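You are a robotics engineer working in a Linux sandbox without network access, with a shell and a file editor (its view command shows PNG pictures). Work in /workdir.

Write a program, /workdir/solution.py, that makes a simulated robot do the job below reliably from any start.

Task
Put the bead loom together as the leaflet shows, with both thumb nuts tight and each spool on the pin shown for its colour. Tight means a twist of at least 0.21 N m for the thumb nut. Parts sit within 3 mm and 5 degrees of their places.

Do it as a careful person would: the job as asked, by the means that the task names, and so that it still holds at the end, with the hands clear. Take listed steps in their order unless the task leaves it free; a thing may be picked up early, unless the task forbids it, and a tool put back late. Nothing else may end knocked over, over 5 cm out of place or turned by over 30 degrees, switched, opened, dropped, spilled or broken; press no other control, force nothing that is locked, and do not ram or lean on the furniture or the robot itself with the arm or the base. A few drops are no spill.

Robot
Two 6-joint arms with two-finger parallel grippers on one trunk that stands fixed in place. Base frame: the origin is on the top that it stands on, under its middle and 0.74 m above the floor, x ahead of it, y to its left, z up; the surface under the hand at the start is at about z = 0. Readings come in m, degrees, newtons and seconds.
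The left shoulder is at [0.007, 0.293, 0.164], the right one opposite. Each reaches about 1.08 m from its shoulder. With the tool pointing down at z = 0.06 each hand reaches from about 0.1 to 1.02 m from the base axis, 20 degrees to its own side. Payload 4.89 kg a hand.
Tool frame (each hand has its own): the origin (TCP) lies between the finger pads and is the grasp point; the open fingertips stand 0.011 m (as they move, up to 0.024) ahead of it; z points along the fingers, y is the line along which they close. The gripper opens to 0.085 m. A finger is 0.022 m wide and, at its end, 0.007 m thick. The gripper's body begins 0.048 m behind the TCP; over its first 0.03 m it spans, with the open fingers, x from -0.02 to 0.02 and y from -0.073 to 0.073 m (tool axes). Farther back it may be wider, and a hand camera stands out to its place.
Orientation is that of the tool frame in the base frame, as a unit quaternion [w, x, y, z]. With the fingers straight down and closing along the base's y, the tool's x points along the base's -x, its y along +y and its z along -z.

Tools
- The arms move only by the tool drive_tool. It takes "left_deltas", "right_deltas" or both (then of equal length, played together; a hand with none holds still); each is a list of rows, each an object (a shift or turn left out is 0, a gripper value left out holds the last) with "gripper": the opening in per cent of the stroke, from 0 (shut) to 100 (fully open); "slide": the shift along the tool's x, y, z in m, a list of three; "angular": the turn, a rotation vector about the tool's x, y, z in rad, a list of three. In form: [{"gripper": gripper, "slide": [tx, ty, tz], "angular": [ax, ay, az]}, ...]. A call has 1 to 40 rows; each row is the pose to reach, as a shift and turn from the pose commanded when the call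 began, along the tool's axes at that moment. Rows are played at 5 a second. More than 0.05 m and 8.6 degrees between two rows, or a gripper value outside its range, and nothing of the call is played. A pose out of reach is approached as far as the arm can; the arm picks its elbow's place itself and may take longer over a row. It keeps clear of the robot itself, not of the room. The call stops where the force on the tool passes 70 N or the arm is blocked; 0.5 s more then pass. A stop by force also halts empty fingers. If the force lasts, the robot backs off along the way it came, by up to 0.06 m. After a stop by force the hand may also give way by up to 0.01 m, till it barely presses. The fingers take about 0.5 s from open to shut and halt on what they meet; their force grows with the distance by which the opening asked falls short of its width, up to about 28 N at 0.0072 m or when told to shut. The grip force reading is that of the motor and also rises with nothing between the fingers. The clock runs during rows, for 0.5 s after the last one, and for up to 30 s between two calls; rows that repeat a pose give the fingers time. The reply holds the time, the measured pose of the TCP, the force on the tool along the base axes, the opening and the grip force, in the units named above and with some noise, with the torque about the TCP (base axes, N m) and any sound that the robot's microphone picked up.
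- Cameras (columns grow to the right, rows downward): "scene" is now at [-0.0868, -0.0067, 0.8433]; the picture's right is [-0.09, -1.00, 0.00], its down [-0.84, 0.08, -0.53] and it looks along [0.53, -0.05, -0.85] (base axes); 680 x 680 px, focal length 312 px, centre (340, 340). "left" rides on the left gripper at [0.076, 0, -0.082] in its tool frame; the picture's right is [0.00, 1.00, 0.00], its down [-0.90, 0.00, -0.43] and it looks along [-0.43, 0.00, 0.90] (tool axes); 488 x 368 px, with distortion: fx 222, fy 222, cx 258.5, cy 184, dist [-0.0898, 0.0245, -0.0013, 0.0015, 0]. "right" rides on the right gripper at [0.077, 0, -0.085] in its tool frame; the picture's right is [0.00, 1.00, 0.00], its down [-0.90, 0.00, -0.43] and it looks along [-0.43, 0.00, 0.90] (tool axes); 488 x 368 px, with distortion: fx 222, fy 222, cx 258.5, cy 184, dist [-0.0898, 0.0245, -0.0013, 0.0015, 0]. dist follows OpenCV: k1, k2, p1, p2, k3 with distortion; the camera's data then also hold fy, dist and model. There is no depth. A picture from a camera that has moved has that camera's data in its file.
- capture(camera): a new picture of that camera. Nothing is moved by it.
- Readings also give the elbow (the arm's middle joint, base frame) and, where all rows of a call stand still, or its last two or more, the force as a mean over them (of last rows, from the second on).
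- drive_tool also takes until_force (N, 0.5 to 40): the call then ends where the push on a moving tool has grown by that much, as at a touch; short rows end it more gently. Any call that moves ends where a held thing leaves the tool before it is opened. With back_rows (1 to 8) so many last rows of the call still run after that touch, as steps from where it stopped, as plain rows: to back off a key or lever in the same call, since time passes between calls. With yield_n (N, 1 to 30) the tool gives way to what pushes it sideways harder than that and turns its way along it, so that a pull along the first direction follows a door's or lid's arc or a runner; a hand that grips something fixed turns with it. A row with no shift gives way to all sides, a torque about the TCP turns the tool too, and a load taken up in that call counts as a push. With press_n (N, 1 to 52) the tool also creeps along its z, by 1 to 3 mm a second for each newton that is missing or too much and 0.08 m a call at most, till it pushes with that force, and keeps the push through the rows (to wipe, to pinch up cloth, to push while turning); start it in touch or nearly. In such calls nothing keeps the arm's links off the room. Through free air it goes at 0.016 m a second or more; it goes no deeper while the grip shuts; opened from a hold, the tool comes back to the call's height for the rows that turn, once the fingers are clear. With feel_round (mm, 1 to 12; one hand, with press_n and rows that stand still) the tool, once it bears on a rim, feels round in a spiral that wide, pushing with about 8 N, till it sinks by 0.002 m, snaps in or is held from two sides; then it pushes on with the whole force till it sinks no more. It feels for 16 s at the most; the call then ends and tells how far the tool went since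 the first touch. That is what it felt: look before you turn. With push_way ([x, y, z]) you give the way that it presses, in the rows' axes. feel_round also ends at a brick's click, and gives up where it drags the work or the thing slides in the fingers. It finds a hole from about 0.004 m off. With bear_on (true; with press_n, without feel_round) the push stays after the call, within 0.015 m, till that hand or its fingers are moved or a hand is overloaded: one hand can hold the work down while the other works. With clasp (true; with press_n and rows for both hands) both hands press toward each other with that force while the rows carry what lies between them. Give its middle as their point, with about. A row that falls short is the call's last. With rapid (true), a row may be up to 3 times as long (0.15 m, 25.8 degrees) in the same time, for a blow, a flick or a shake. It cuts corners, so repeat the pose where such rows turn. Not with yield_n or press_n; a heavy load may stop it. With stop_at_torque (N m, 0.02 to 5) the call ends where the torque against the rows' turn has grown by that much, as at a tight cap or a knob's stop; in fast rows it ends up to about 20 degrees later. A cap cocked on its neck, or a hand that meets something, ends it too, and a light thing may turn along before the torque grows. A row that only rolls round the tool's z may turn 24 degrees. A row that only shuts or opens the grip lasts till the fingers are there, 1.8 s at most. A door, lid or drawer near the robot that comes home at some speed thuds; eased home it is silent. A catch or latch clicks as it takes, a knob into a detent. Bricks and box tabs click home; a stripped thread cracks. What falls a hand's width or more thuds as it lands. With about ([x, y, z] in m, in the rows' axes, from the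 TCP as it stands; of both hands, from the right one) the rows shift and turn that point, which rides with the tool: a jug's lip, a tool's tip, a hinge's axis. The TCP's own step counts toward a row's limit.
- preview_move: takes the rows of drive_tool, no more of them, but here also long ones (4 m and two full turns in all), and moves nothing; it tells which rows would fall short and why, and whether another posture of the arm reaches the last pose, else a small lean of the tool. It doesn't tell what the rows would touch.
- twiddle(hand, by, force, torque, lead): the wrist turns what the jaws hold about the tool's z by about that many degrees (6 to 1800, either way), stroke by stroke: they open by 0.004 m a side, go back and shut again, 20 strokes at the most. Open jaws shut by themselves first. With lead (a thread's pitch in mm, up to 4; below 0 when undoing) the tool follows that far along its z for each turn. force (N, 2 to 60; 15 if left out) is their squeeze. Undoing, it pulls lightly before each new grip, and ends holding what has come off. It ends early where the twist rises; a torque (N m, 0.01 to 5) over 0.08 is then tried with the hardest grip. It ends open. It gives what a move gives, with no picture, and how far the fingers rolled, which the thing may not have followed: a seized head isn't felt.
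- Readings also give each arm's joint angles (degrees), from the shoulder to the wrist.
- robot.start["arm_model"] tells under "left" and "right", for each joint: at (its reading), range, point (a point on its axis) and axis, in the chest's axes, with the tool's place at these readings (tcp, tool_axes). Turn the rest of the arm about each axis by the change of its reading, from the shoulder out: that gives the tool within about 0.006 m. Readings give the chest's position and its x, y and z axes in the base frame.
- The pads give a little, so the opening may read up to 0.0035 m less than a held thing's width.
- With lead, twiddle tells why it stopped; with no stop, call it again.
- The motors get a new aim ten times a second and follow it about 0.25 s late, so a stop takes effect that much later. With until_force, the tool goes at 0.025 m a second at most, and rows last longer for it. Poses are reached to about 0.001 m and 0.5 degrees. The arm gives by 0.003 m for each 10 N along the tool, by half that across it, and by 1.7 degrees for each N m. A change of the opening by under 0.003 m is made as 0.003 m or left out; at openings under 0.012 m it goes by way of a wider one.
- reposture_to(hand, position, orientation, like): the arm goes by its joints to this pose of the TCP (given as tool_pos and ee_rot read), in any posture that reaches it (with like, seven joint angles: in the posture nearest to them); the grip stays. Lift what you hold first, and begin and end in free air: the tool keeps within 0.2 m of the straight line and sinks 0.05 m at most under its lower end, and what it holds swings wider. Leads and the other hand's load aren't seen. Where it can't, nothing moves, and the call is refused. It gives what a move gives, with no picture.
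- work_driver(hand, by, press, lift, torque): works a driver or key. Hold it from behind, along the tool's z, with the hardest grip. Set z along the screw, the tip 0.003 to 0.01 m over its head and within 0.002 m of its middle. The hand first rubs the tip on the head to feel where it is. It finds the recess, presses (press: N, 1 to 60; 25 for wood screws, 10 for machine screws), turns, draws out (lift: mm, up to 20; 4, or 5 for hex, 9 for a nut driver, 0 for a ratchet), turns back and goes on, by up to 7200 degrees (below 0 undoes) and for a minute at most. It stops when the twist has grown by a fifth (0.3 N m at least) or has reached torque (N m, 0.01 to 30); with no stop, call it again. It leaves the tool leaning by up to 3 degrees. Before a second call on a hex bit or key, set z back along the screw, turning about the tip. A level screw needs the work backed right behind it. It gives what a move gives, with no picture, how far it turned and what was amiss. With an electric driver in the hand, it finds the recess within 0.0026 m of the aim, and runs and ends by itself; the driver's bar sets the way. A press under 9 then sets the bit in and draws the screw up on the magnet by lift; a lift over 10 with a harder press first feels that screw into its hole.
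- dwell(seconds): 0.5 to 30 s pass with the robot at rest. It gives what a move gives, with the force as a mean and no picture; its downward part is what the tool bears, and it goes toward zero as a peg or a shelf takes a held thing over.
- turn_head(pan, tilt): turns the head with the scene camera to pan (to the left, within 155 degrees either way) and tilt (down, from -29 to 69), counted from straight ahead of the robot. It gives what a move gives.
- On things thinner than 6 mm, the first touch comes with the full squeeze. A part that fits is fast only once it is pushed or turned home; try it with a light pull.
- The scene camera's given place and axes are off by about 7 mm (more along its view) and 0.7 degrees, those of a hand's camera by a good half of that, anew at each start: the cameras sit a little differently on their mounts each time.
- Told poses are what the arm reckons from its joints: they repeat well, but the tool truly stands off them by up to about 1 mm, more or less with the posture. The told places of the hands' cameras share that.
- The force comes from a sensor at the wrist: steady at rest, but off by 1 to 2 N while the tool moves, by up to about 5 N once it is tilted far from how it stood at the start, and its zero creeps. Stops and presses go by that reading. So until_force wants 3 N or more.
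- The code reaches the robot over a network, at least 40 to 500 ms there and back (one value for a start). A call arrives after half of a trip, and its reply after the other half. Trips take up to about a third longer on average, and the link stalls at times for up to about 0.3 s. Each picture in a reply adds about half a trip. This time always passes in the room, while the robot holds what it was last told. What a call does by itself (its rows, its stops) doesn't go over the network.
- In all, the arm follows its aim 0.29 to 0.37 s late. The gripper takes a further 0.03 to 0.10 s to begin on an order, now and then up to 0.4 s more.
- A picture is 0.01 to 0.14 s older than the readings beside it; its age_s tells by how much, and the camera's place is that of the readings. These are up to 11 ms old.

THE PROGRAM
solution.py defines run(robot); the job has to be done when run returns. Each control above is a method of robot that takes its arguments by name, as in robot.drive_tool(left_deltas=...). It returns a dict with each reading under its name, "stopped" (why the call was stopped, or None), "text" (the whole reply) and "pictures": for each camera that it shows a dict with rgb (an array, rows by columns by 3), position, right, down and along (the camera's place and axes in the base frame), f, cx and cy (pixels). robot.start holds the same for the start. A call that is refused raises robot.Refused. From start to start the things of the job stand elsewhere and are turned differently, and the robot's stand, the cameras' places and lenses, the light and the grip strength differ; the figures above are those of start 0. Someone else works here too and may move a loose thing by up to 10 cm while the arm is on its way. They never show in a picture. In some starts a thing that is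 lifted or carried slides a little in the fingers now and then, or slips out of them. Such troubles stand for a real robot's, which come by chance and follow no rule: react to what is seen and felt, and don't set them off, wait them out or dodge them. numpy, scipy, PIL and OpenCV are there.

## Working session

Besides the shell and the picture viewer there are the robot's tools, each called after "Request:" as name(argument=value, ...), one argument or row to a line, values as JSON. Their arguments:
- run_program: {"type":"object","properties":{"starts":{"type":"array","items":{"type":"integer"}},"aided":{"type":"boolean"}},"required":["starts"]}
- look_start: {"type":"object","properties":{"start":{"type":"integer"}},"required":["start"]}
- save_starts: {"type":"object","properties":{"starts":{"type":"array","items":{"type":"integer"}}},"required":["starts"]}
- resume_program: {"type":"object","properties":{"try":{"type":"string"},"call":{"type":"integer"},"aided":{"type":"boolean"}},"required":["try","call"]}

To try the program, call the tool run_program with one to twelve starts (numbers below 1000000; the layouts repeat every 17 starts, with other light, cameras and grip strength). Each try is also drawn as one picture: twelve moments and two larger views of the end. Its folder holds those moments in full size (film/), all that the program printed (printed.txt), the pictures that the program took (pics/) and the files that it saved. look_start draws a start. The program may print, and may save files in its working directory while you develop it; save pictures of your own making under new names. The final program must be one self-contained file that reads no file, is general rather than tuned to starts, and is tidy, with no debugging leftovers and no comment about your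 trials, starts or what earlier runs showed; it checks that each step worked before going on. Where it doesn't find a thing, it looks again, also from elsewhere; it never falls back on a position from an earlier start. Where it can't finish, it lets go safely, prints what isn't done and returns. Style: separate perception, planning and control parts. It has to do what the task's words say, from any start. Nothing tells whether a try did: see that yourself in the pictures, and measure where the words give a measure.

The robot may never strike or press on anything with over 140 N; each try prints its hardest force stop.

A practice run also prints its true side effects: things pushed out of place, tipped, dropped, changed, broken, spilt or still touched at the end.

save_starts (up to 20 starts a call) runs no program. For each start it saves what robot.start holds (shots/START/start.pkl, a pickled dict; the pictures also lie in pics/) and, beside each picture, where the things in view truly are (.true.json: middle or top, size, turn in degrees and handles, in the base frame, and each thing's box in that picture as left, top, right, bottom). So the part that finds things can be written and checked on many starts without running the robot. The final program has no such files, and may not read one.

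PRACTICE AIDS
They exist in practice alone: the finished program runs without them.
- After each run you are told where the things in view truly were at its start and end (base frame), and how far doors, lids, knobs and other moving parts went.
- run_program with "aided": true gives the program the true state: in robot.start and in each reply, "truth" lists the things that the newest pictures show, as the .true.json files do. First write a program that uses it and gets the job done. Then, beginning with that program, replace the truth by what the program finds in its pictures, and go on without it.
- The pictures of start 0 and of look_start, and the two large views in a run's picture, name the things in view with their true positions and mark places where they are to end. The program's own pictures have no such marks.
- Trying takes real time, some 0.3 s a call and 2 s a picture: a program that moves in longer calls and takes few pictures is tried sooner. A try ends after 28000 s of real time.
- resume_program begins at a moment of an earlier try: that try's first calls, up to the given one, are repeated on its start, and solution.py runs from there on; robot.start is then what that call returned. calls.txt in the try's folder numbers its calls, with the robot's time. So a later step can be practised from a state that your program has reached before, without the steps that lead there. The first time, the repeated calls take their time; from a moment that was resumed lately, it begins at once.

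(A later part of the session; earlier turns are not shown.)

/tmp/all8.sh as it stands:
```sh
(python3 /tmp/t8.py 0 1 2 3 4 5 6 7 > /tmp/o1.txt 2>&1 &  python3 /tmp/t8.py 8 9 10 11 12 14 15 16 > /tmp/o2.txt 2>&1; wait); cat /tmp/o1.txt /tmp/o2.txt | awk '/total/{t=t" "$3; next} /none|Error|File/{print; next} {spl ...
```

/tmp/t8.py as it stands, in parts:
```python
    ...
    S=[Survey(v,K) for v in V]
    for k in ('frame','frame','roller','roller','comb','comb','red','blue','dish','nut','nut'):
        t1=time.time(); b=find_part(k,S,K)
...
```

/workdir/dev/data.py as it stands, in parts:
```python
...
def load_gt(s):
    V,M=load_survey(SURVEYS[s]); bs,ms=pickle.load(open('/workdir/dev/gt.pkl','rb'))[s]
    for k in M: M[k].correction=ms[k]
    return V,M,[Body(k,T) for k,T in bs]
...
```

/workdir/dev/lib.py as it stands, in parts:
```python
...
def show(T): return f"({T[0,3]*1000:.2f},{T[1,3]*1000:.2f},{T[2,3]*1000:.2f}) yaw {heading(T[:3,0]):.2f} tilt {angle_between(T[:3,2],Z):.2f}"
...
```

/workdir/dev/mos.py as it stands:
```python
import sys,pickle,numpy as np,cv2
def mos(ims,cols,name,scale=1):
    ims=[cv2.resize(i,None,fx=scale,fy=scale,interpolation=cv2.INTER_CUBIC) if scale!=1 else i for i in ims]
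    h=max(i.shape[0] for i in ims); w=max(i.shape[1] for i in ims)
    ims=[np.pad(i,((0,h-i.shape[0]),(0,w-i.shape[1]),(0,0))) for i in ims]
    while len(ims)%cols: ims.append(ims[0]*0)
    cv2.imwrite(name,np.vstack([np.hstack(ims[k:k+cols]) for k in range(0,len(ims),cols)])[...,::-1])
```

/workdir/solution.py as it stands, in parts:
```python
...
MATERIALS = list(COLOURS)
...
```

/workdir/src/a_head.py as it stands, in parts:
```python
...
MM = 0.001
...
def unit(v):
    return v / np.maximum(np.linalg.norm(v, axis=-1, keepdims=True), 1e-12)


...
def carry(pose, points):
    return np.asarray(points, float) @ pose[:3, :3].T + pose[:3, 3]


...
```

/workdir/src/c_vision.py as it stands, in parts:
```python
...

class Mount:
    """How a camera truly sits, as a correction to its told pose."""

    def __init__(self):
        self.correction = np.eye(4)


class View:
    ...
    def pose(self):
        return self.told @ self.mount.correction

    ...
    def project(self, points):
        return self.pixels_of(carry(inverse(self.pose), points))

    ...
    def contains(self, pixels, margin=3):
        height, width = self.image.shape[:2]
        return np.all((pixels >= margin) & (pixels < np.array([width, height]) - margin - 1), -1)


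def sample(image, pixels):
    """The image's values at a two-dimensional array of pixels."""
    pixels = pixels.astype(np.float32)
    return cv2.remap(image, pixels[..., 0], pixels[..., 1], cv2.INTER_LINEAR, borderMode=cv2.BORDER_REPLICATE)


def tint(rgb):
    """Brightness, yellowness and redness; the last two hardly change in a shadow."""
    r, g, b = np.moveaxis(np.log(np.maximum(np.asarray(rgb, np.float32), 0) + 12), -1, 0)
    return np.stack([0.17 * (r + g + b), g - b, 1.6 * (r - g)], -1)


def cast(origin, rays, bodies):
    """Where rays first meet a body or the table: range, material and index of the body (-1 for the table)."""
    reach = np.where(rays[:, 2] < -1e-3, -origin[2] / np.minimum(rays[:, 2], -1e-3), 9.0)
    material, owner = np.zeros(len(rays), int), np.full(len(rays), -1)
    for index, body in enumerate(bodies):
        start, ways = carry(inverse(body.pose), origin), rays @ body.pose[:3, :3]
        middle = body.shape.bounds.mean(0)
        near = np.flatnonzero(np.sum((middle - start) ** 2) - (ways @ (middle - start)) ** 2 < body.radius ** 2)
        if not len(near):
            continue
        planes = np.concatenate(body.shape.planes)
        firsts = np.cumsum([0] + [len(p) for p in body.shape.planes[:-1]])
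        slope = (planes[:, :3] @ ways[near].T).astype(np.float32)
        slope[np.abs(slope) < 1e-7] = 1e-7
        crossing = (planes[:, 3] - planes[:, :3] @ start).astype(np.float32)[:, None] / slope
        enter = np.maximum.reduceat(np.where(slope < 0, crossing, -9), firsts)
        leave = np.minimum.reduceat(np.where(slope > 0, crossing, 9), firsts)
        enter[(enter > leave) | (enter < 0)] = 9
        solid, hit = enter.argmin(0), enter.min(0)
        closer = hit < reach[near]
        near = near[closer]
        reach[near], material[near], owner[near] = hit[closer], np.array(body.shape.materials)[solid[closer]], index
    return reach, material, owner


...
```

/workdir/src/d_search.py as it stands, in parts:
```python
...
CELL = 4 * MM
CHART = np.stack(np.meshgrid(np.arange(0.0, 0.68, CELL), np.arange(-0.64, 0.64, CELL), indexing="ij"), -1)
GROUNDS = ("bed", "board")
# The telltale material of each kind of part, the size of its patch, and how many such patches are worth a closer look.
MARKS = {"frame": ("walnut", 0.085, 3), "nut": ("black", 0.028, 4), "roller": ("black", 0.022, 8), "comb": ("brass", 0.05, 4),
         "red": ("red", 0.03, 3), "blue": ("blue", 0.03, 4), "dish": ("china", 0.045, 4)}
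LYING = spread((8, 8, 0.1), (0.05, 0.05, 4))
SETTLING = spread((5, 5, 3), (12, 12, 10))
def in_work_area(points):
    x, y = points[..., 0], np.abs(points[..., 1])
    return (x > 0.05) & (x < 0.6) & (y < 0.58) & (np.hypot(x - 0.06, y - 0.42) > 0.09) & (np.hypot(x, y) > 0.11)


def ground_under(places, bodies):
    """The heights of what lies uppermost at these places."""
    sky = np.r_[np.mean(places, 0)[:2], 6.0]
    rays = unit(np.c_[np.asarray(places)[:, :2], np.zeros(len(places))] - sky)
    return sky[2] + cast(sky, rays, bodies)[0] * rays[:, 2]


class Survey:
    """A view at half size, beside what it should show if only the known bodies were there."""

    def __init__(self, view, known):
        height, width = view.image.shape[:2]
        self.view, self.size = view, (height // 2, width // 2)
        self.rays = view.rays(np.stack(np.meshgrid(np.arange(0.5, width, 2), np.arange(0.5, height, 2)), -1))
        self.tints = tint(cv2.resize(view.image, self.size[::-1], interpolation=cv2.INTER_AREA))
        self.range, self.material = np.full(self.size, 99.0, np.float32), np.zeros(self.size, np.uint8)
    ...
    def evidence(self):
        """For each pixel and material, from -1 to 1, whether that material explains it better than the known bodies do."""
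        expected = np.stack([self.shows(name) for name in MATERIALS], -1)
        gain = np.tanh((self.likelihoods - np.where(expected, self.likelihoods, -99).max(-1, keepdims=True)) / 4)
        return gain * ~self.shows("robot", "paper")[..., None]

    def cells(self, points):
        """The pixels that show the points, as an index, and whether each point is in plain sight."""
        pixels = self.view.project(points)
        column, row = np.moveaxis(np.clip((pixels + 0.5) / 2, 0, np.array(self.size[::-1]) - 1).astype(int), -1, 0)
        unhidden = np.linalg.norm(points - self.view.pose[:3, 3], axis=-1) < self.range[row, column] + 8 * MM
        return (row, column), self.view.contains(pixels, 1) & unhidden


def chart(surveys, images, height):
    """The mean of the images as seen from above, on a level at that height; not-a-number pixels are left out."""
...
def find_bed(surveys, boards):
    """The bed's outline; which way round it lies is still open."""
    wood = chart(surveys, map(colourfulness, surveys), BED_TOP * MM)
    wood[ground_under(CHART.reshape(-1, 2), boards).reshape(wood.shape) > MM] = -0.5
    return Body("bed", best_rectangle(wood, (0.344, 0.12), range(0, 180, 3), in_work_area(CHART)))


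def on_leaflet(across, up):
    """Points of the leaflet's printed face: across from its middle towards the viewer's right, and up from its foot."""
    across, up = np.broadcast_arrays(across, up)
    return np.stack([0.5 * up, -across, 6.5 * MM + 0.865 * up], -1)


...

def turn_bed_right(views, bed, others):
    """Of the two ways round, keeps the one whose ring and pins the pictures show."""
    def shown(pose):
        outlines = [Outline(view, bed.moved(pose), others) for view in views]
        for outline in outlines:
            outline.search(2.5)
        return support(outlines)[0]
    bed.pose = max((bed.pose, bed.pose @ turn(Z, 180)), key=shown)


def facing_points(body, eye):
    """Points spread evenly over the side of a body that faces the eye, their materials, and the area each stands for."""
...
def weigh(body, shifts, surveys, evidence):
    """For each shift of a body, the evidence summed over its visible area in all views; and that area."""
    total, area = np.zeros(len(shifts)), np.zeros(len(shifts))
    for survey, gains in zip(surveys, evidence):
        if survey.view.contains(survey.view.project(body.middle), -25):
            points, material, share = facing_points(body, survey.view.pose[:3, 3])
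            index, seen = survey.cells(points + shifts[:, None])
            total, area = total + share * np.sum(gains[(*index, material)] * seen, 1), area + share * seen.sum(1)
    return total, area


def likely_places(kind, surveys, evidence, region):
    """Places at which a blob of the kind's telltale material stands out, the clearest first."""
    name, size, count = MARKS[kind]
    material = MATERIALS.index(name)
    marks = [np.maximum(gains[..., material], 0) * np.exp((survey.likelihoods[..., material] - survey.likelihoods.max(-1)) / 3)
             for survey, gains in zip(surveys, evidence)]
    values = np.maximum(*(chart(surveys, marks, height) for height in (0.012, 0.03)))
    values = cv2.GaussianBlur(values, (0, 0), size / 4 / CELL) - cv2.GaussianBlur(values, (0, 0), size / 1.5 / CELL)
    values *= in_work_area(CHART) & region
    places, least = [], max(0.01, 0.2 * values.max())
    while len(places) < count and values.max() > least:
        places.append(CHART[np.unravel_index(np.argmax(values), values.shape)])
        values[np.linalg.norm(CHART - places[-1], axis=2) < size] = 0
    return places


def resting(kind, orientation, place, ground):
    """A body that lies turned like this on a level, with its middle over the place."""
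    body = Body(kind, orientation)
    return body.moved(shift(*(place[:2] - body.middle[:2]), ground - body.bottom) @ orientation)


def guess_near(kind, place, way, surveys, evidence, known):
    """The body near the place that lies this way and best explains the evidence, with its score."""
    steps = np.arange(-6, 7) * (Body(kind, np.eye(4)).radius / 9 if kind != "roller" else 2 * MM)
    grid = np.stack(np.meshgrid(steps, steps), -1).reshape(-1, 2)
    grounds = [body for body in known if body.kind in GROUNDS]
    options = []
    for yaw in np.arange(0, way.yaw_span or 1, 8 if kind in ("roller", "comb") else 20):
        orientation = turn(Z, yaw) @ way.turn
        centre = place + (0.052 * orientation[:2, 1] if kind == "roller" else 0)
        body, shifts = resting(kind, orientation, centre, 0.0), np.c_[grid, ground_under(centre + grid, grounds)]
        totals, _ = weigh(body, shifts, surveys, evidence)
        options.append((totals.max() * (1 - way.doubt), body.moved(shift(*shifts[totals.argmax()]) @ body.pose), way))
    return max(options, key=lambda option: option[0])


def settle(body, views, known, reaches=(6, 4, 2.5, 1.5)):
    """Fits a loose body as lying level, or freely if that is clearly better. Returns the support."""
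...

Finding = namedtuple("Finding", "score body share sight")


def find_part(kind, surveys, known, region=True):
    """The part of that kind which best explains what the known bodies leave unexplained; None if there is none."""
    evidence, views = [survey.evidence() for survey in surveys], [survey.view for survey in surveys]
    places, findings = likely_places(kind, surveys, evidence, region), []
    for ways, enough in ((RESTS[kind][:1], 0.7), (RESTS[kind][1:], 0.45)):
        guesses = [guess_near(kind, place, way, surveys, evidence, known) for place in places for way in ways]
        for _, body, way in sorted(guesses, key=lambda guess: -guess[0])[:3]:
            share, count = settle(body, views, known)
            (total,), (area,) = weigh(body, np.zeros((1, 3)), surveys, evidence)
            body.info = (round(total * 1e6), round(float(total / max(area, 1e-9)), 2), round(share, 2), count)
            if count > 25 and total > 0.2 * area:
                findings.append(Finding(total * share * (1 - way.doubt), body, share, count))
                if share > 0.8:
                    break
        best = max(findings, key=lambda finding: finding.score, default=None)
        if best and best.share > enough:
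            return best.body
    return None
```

View /tmp/a.png

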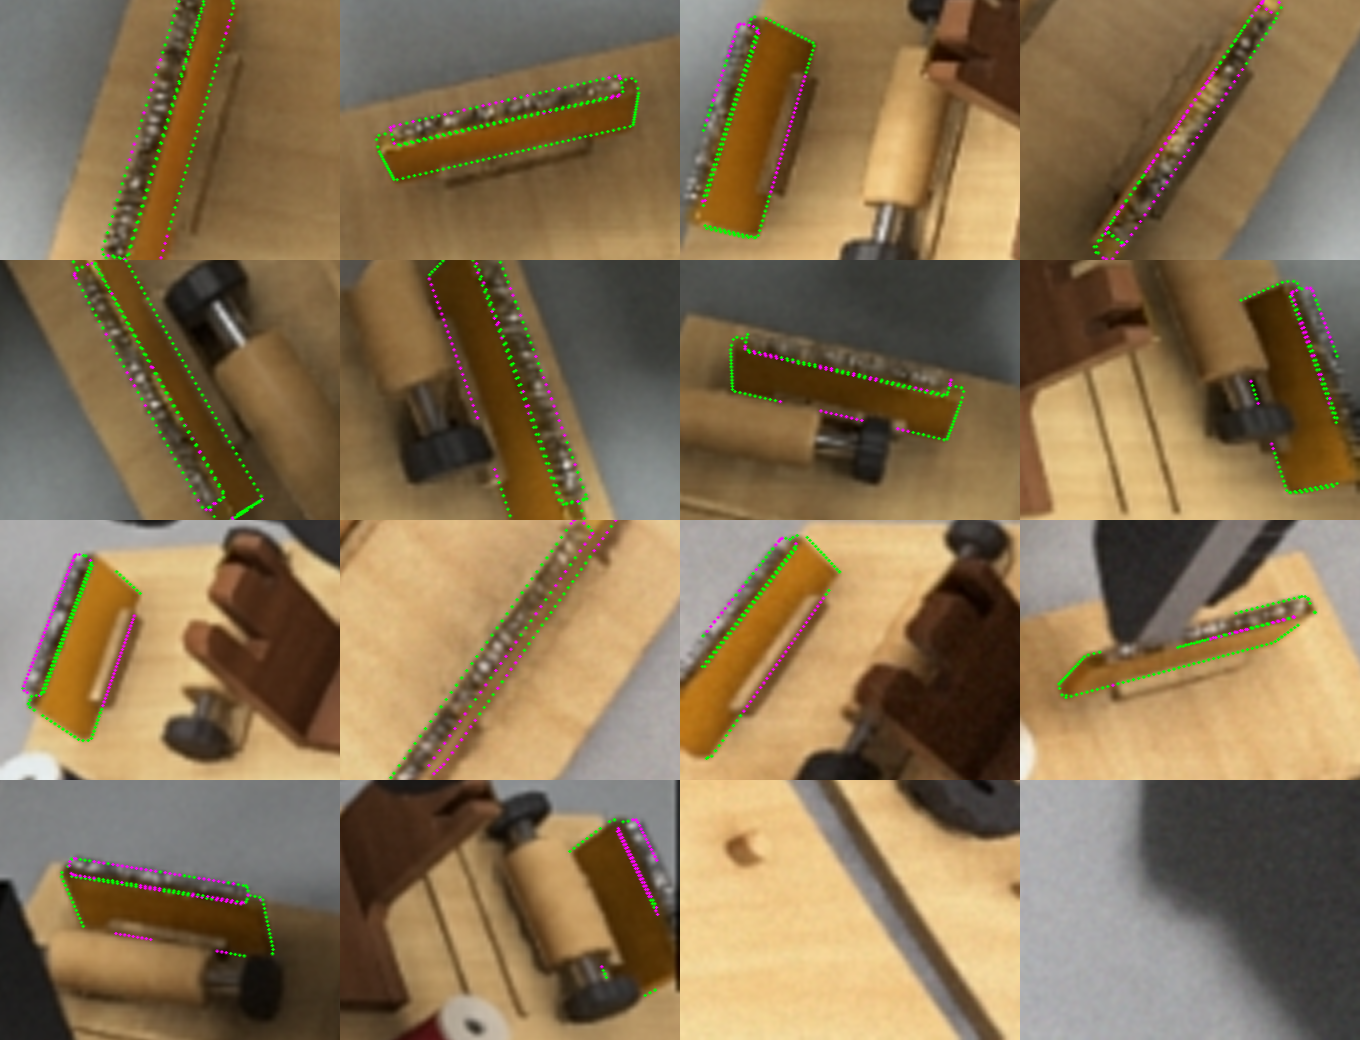

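```bash
cd /workdir; python3 - <<'EOF'
p='src/d_search.py'; s=open(p).read()
s=s.replace('''    """For each shift of a body, the evidence summed over its visible area in all views; and that area."""''','''    """For each shift of a body, the evidence summed over its visible area in all views; and the sum of its magnitude."""''')
s=s.replace('''            total, area = total + share * np.sum(gains[(*index, material)] * seen, 1), area + share * seen.sum(1)''','''            votes = share * gains[(*index, material)] * seen
            total, area = total + votes.sum(1), area + np.abs(votes).sum(1)''')
open(p,'w').write(s)
EOF
export OMP_NUM_THREADS=1; bash /tmp/all8.sh; cat /tmp/o1.txt /tmp/o2.txt | grep -v total | awk '{gsub(/[(),]/,""); k=$2; if(!(k in m)||$5<m[k])m[k]=$5; if(!(k in sp)||$6<sp[k])sp[k]=$6; if(!(k in c)||$7<c[k])c[k]=$7} END{for(k in m)print k,m[k],sp[k],c[k]}'
```

```text
0    none roller
0    none roller
7 comb 3.1/2/1 (3980, 0.83, 0.74, 699) 1.3s
8    none roller
10 roller 2.3/1 (860, 0.65, 0.74, 284) 4.0s
10 comb 5.0/2/0 (1624, 0.5, 0.63, 269) 1.5s
12 nut 2.9/122 (2889, 0.96, 0.83, 366) 3.0s
15 comb 2.1/1/0 (3278, 0.78, 0.73, 504) 1.4s
16 dish 2.5/1 (5655, 0.91, 0.98, 388) 0.6s
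 26s 26s 25s 26s 24s 23s 27s 23s 22s 21s 22s 27s 28s 26s 23s 25s
none   
dish 0.7 0.82 316
nut 0.79 0.7 234
red 0.58 0.87 441
comb 0.5 0.59 269
roller 0.42 0.62 284
frame 0.65 0.78 1279
blue 0.35 0.67 211
```

```bash
cd /workdir; cat > /tmp/t14.py <<'EOF'
exec(open('/workdir/dev/lib.py').read()); exec(open('/workdir/dev/data.py').read())
for s in (0,8):
    V,M,G=load_gt(s)
    K=[g for g in G if g.kind in('bed','board','leaflet','frame')]
    S=[Survey(v,K) for v in V]; ev=[x.evidence() for x in S]
    for g in G:
        if g.kind=='roller':
            print(show(g.pose),weigh(g,np.zeros((1,3)),S,ev))
            acc={}
            for x,gains in zip(S,ev):
                if x.view.contains(x.view.project(g.middle),-25):
                    pts,mat,sh=facing_points(g,x.view.pose[:3,3]); idx,seen=x.cells(pts)
                    for m in set(mat): acc.setdefault(MATERIALS[m],[]).extend(gains[(*idx,mat)][seen&(mat==m)])
            print({k:(len(v),round(float(np.mean(v)),2)) for k,v in acc.items()})
    for p in likely_places('roller',S,ev,True):
        sc,b,_=guess_near('roller',p,RESTS['roller'][0],S,ev,K); print(p,round(sc*1e6),show(b.pose))
EOF
python3 /tmp/t14.py
```

```text
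(214.26,333.35,20.76) yaw 92.42 tilt 0.93 (array([0.0019]), array([0.0027]))
{'pine': (186, 0.06), 'black': (85, 0.49), 'steel': (34, 0.33)}
(335.57,-384.40,21.04) yaw -90.48 tilt 1.16 (array([0.0018]), array([0.0025]))
{'pine': (218, -0.01), 'black': (85, 0.58), 'steel': (29, 0.51)}
[ 0.256 -0.292] 2717 (271.79,-336.86,20.36) yaw -160.00 tilt 0.00
[0.224 0.204] 2381 (222.00,252.00,20.40) yaw 0.00 tilt 0.00
[ 0.388 -0.384] 1897 (338.03,-384.19,20.29) yaw 88.00 tilt 0.00
[ 0.284 -0.384] 2460 (269.67,-338.01,20.36) yaw 16.00 tilt 0.00
[0.264 0.336] 1490 (214.28,332.56,20.32) yaw 96.00 tilt 0.00
[0.164 0.328] 2050 (213.97,333.81,20.32) yaw -88.00 tilt 0.00
[ 0.564 -0.256] 552 (622.74,-233.20,11.50) yaw -64.00 tilt 0.00
[ 0.588 -0.256] 621 (650.46,-272.58,11.50) yaw -104.00 tilt 0.00
(274.13,272.55,20.91) yaw 88.97 tilt 0.02 (array([0.003]), array([0.0038]))
{'pine': (286, 0.0), 'black': (124, 0.65), 'steel': (49, 0.46)}
(386.45,-433.58,21.33) yaw -91.11 tilt 1.53 (array([0.0009]), array([0.0016]))
{'pine': (149, -0.02), 'black': (58, 0.45), 'steel': (17, 0.37)}
[ 0.252 -0.304] 752 (276.41,-349.91,20.52) yaw -152.00 tilt 0.00
[0.224 0.272] 2870 (273.97,273.81,20.42) yaw -88.00 tilt 0.00
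[0.324 0.272] 2914 (274.03,271.81,20.42) yaw 88.00 tilt 0.00
[0.416 0.072] -221 (473.97,73.81,11.50) yaw -88.00 tilt 0.00
[ 0.436 -0.432] 1145 (388.03,-434.19,20.37) yaw 88.00 tilt 0.00
[ 0.336 -0.436] 953 (387.97,-432.19,20.37) yaw -88.00 tilt 0.00
[ 0.452 -0.448] 1130 (388.03,-434.19,20.37) yaw 88.00 tilt 0.00
[0.212 0.54 ] 1944 (223.15,599.50,11.50) yaw -24.00 tilt 0.00
```

```bash
cd /workdir; python3 - <<'EOF'
p='src/d_search.py'; s=open(p).read()
a=s.index('Finding = namedtuple')
s=s[:a]+'''def find_part(kind, surveys, known, region=True):
    """The part of that kind which best explains what the known bodies leave unexplained; None if there is none."""
    evidence, views = [survey.evidence() for survey in surveys], [survey.view for survey in surveys]
    places = likely_places(kind, surveys, evidence, region)
    best_merit, best = 0.0, None
    for ways in (RESTS[kind][:1], RESTS[kind][1:]):
        guesses = [guess_near(kind, place, way, surveys, evidence, known) for place in places for way in ways]
        tried = []
        for score, body, way in sorted(guesses, key=lambda guess: -guess[0]):
            if score <= 0 or len(tried) == 5 or any(way is w and np.linalg.norm(body.middle - m) < 0.01 for m, w in tried):
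                continue
            tried.append((body.middle, way))
            share, count = settle(body, views, known)
            (total,), (weight,) = weigh(body, np.zeros((1, 3)), surveys, evidence)
            body.info = (round(total * 1e6), round(float(total / max(weight, 1e-9)), 2), round(share, 2), count)
            merit = (share - way.doubt) * count / (count + 20)
            if total > 0.2 * weight and merit > max(best_merit, 0.42):
                best_merit, best = merit, body
            if best_merit > 0.78:
                break
        if best_merit > 0.66:
            break
    return best
'''
open(p,'w').write(s)
EOF
sed -i "s/('frame','frame','roller','roller','comb','comb','red','blue','dish','nut','nut')/('frame','frame','red','blue','dish','roller','roller','comb','comb','nut','nut')/" /tmp/t8.py
export OMP_NUM_THREADS=1; bash /tmp/all8.sh; cat /tmp/o1.txt /tmp/o2.txt | grep -v total | awk '{gsub(/[(),]/,""); k=$2; if(!(k in m)||$5<m[k])m[k]=$5; if(!(k in sp)||$6<sp[k])sp[k]=$6; if(!(k in c)||$7<c[k])c[k]=$7} END{for(k in m)print k,m[k],sp[k],c[k]}'
```

```text
5 comb 4.5/2/-1 (2572, 0.66, 0.68, 474) 2.1s
7 comb 3.1/2/1 (3980, 0.83, 0.74, 699) 0.7s
10 roller 2.3/1 (860, 0.65, 0.74, 284) 5.1s
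10 comb 5.0/2/0 (1624, 0.5, 0.62, 269) 1.4s
12 nut 2.9/122 (2889, 0.96, 0.83, 366) 3.5s
15 comb 2.1/1/0 (3278, 0.78, 0.73, 504) 0.7s
16 dish 2.5/1 (5655, 0.91, 0.98, 388) 0.6s
 24s 28s 27s 28s 24s 25s 23s 23s 22s 23s 23s 24s 27s 24s 22s 25s
dish 0.7 0.82 316
nut 0.79 0.7 234
red 0.58 0.87 441
comb 0.5 0.58 269
roller 0.42 0.62 284
frame 0.65 0.78 1279
blue 0.35 0.67 211
```

```bash
cd /workdir; cat > /tmp/t15.py <<'EOF'
exec(open('/workdir/dev/lib.py').read()); exec(open('/workdir/dev/data.py').read())
ims=[]
for s in (0,4,5,10,15,8):
    V,M,G=load_gt(s); l=[g for g in G if g.kind=='leaflet'][0]
    a,u=np.meshgrid(np.arange(-.21,.03,.0005),np.arange(.19,0,-.0005))
    im=np.clip(sample(V[0].image,V[0].project(carry(l.pose,on_leaflet(a,u)))),0,255).astype(np.uint8)
    for k in range(0,480,40): cv2.putText(im,str(-210+k//2),(k,378),0,.35,(0,0,255))
    for k in range(20,380,40): cv2.putText(im,str(190-k//2),(0,k),0,.35,(0,0,255))
    ims.append(im)
cv2.imwrite('/tmp/a.png',np.vstack([np.hstack(ims[:3]),np.hstack(ims[3:])])[...,::-1])
EOF
python3 /tmp/t15.py; cat dev/exp4.py | head -60
```

```text
def run(robot):
    link,L,R=resume(robot)
    def tr():
        r=link.call('capture',camera='left')
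        print('   ',[(t['name'][:9],t['centre'],t['yaw'],t['tilt']) for t in r['truth'] if t['name'] in('thumb nut','loom bed','end frame') and t['centre'][1]>-.1])
        return r
    st(L,'start')
    p=L.pose[:3,3].copy()
    L.grip(.036); 
    mid=hand_pose(p,7.5)
    for k in range(4):
        r=L.slide(mid@turn(Z,-14),rest=2); st(L,'back',r)
        r=L.grip(0); st(L,'grip',r)
        r=L.play([L.aim]*4,press_n=12); st(L,'press',r)
        L.aim=shift(0,0,L.pose[2,3]-L.aim[2,3])@L.aim
        r=L.play([L.aim@turn(Z,a) for a in range(1,29)],stop_at_torque=.33,press_n=12); st(L,'turn',r)
        print(r['text'][-400:])
        r2=link.call('dwell',seconds=1); st(L,'dwell',r2)
        t=tr()
        L.grip(.036); 
        if r['stopped']: break
    print(t['truth'])
    print([k for k in t])
```

View /tmp/a.png

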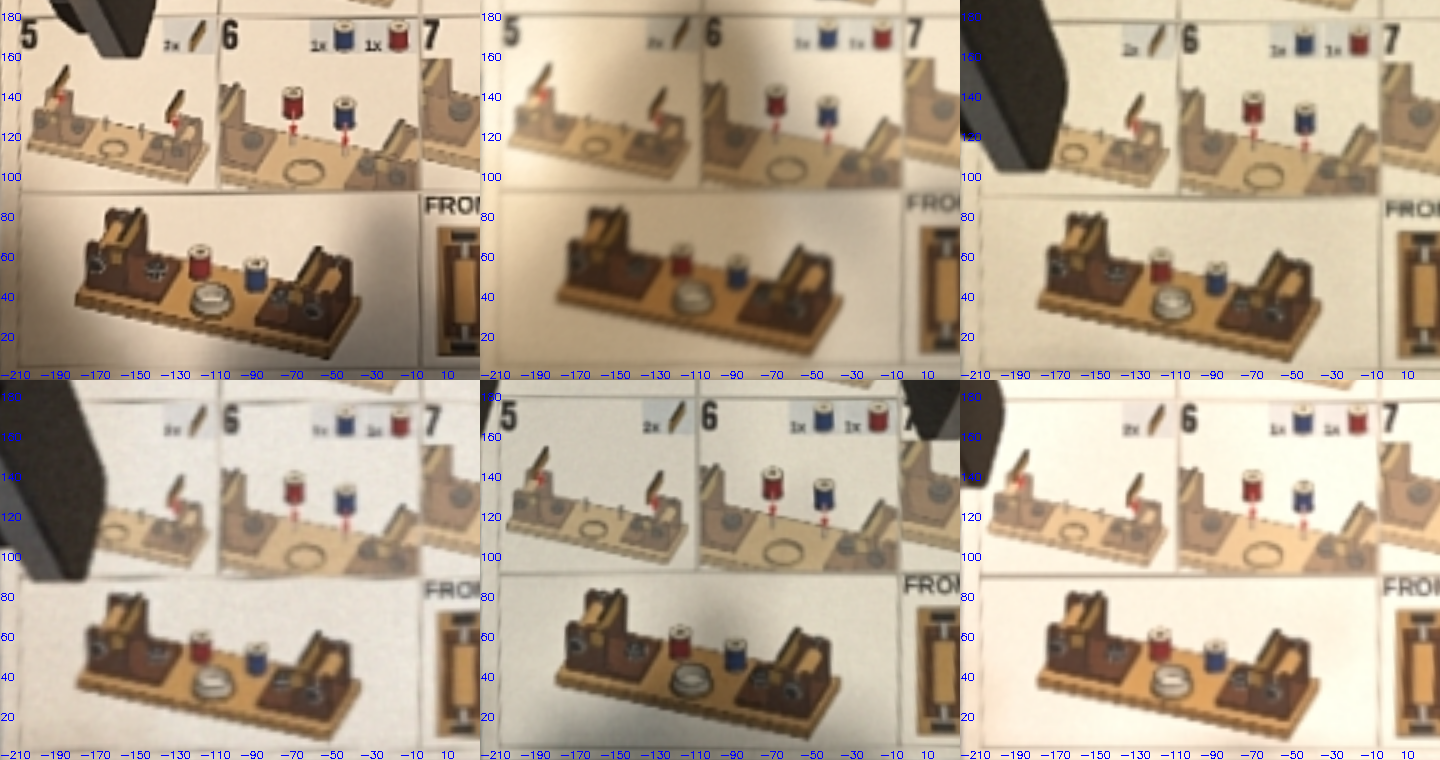

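```bash
cd /workdir; python3 - <<'EOF'
p='src/d_search.py'; s=open(p).read()
# relief instead of grounds
s=s.replace('GROUNDS = ("bed", "board")\n','KIT = ("frame", "frame", "red", "blue", "dish", "roller", "roller", "comb", "comb", "nut", "nut")\n')
a=s.index('def ground_under'); b=s.index('class Survey')
s=s[:a]+'''def relief(bodies):
    """The height of what lies uppermost in each cell of the chart, with rims and thin things left out."""
    sky = np.array([0.3, 0.0, 30.0])
    rays = unit(np.dstack([CHART, np.zeros(CHART.shape[:2])]).reshape(-1, 3) - sky)
    heights = sky[2] + cast(sky, rays, [body for body in bodies if body.kind != "leaflet"])[0] * rays[:, 2]
    return cv2.erode(np.maximum(heights, 0).reshape(CHART.shape[:2]), np.ones((3, 3)))


def cell_of(points):
    index = np.clip(np.round((points[..., :2] - CHART[0, 0]) / CELL), 0, np.subtract(CHART.shape[:2], 1)).astype(int)
    return index[..., 0], index[..., 1]


'''+s[b:]
s=s.replace('''    wood[ground_under(CHART.reshape(-1, 2), boards).reshape(wood.shape) > MM] = -0.5''','''    wood[relief(boards) > MM] = -0.5''')
s=s.replace('def likely_places(kind, surveys, evidence, region):','def likely_places(kind, surveys, evidence, ground):')
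s=s.replace('chart(surveys, marks, height) for height in (0.012, 0.03)','chart(surveys, marks, ground + height) for height in (0.006, 0.022)')
s=s.replace('in_work_area(CHART) & region','in_work_area(CHART)')
s=s.replace('def guess_near(kind, place, way, surveys, evidence, known):','def guess_near(kind, place, way, surveys, evidence, ground):')
s=s.replace('''    grounds = [body for body in known if body.kind in GROUNDS]
''','')
s=s.replace('''        body, shifts = resting(kind, orientation, centre, 0.0), np.c_[grid, ground_under(centre + grid, grounds)]
''','''        body = resting(kind, orientation, centre, 0.0)
        skin = carry(body.pose, body.shape.skin[::5])
        shifts = np.c_[grid, np.max(ground[cell_of(skin[:, :2] + grid[:, None])] - skin[:, 2], 1).clip(0)]
''')
s=s.replace('def find_part(kind, surveys, known, region=True):','def find_part(kind, surveys, known):')
s=s.replace('''    places = likely_places(kind, surveys, evidence, region)''','''    ground = relief(known)
    places = likely_places(kind, surveys, evidence, ground)''')
s=s.replace("guess_near(kind, place, way, surveys, evidence, known) for","guess_near(kind, place, way, surveys, evidence, ground) for")
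s=s.replace('''def turn_bed_right''','''def read_spool_order(views, leaflet):
    """The spools' colours from left to right, with the dish in front, as the leaflet draws them; None if unclear."""
    vote = 0.0
    for view, (across, up) in itertools.product(views, SPOOL_DRAWINGS):
        grid = np.meshgrid(across + np.arange(-0.03, 0.03, MM), up + np.arange(-0.012, 0.012, MM))
        points = carry(leaflet.pose, on_leaflet(*grid))
        eye, pixels = view.pose[:3, 3], view.project(points)
        if view.contains(pixels).all() and np.all(cast(eye, unit(points[::4, ::4].reshape(-1, 3) - eye), view.blockers)[2] < 0):
            redness = cv2.blur(tint(sample(view.image, pixels))[..., 2], (5, 5))
            if np.ptp(redness) > 0.6:
                vote += np.sign(grid[0].flat[redness.argmin()] - grid[0].flat[redness.argmax()])
    return None if abs(vote) < 2 else ("red", "blue") if vote > 0 else ("blue", "red")


def turn_bed_right''')
s=s.replace("LYING = spread","SPOOL_DRAWINGS = ((-0.05, 0.134), (-0.095, 0.052))\nLYING = spread")
open(p,'w').write(s)
p='src/c_vision.py'; s=open(p).read()
s=s.replace("-origin[2] / np.minimum(rays[:, 2], -1e-3), 9.0)","-origin[2] / np.minimum(rays[:, 2], -1e-3), FAR)")
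s=s.replace("np.where(slope < 0, crossing, -9)","np.where(slope < 0, crossing, -FAR)").replace("np.where(slope > 0, crossing, 9)","np.where(slope > 0, crossing, FAR)").replace("(enter < 0)] = 9","(enter < 0)] = FAR")
s=s.replace("class Mount:","FAR = 50.0\n\n\nclass Mount:")
open(p,'w').write(s)
p='/tmp/t8.py'; s=open(p).read()
s=s.replace("out=[]","print(s,'none? order',read_spool_order(V,leaf)) if read_spool_order(V,leaf)!=('red','blue') else None")
open(p,'w').write(s)
EOF
export OMP_NUM_THREADS=1; bash /tmp/all8.sh; cat /tmp/o1.txt /tmp/o2.txt | grep -v total | awk '{gsub(/[(),]/,""); k=$2; if(!(k in m)||$5<m[k])m[k]=$5; if(!(k in sp)||$6<sp[k])sp[k]=$6; if(!(k in c)||$7<c[k])c[k]=$7} END{for(k in m)print k,m[k],sp[k],c[k]}'
```

```text
5 comb 4.5/2/-1 (2541, 0.65, 0.68, 474) 2.1s
7 comb 3.1/2/1 (3948, 0.82, 0.75, 703) 0.8s
10 roller 2.4/1 (860, 0.65, 0.74, 283) 6.4s
10 comb 5.0/2/0 (1624, 0.5, 0.62, 269) 1.5s
12 nut 2.9/122 (2889, 0.96, 0.83, 366) 4.4s
15 comb 2.1/1/0 (3278, 0.78, 0.72, 504) 0.8s
16 dish 2.5/1 (5655, 0.91, 0.98, 388) 0.6s
 27s 31s 30s 32s 28s 26s 25s 26s 27s 28s 29s 29s 33s 26s 23s 27s
dish 0.7 0.82 316
nut 0.79 0.7 234
red 0.58 0.87 441
comb 0.5 0.58 269
roller 0.44 0.62 283
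frame 0.65 0.78 1278
blue 0.35 0.68 211
```

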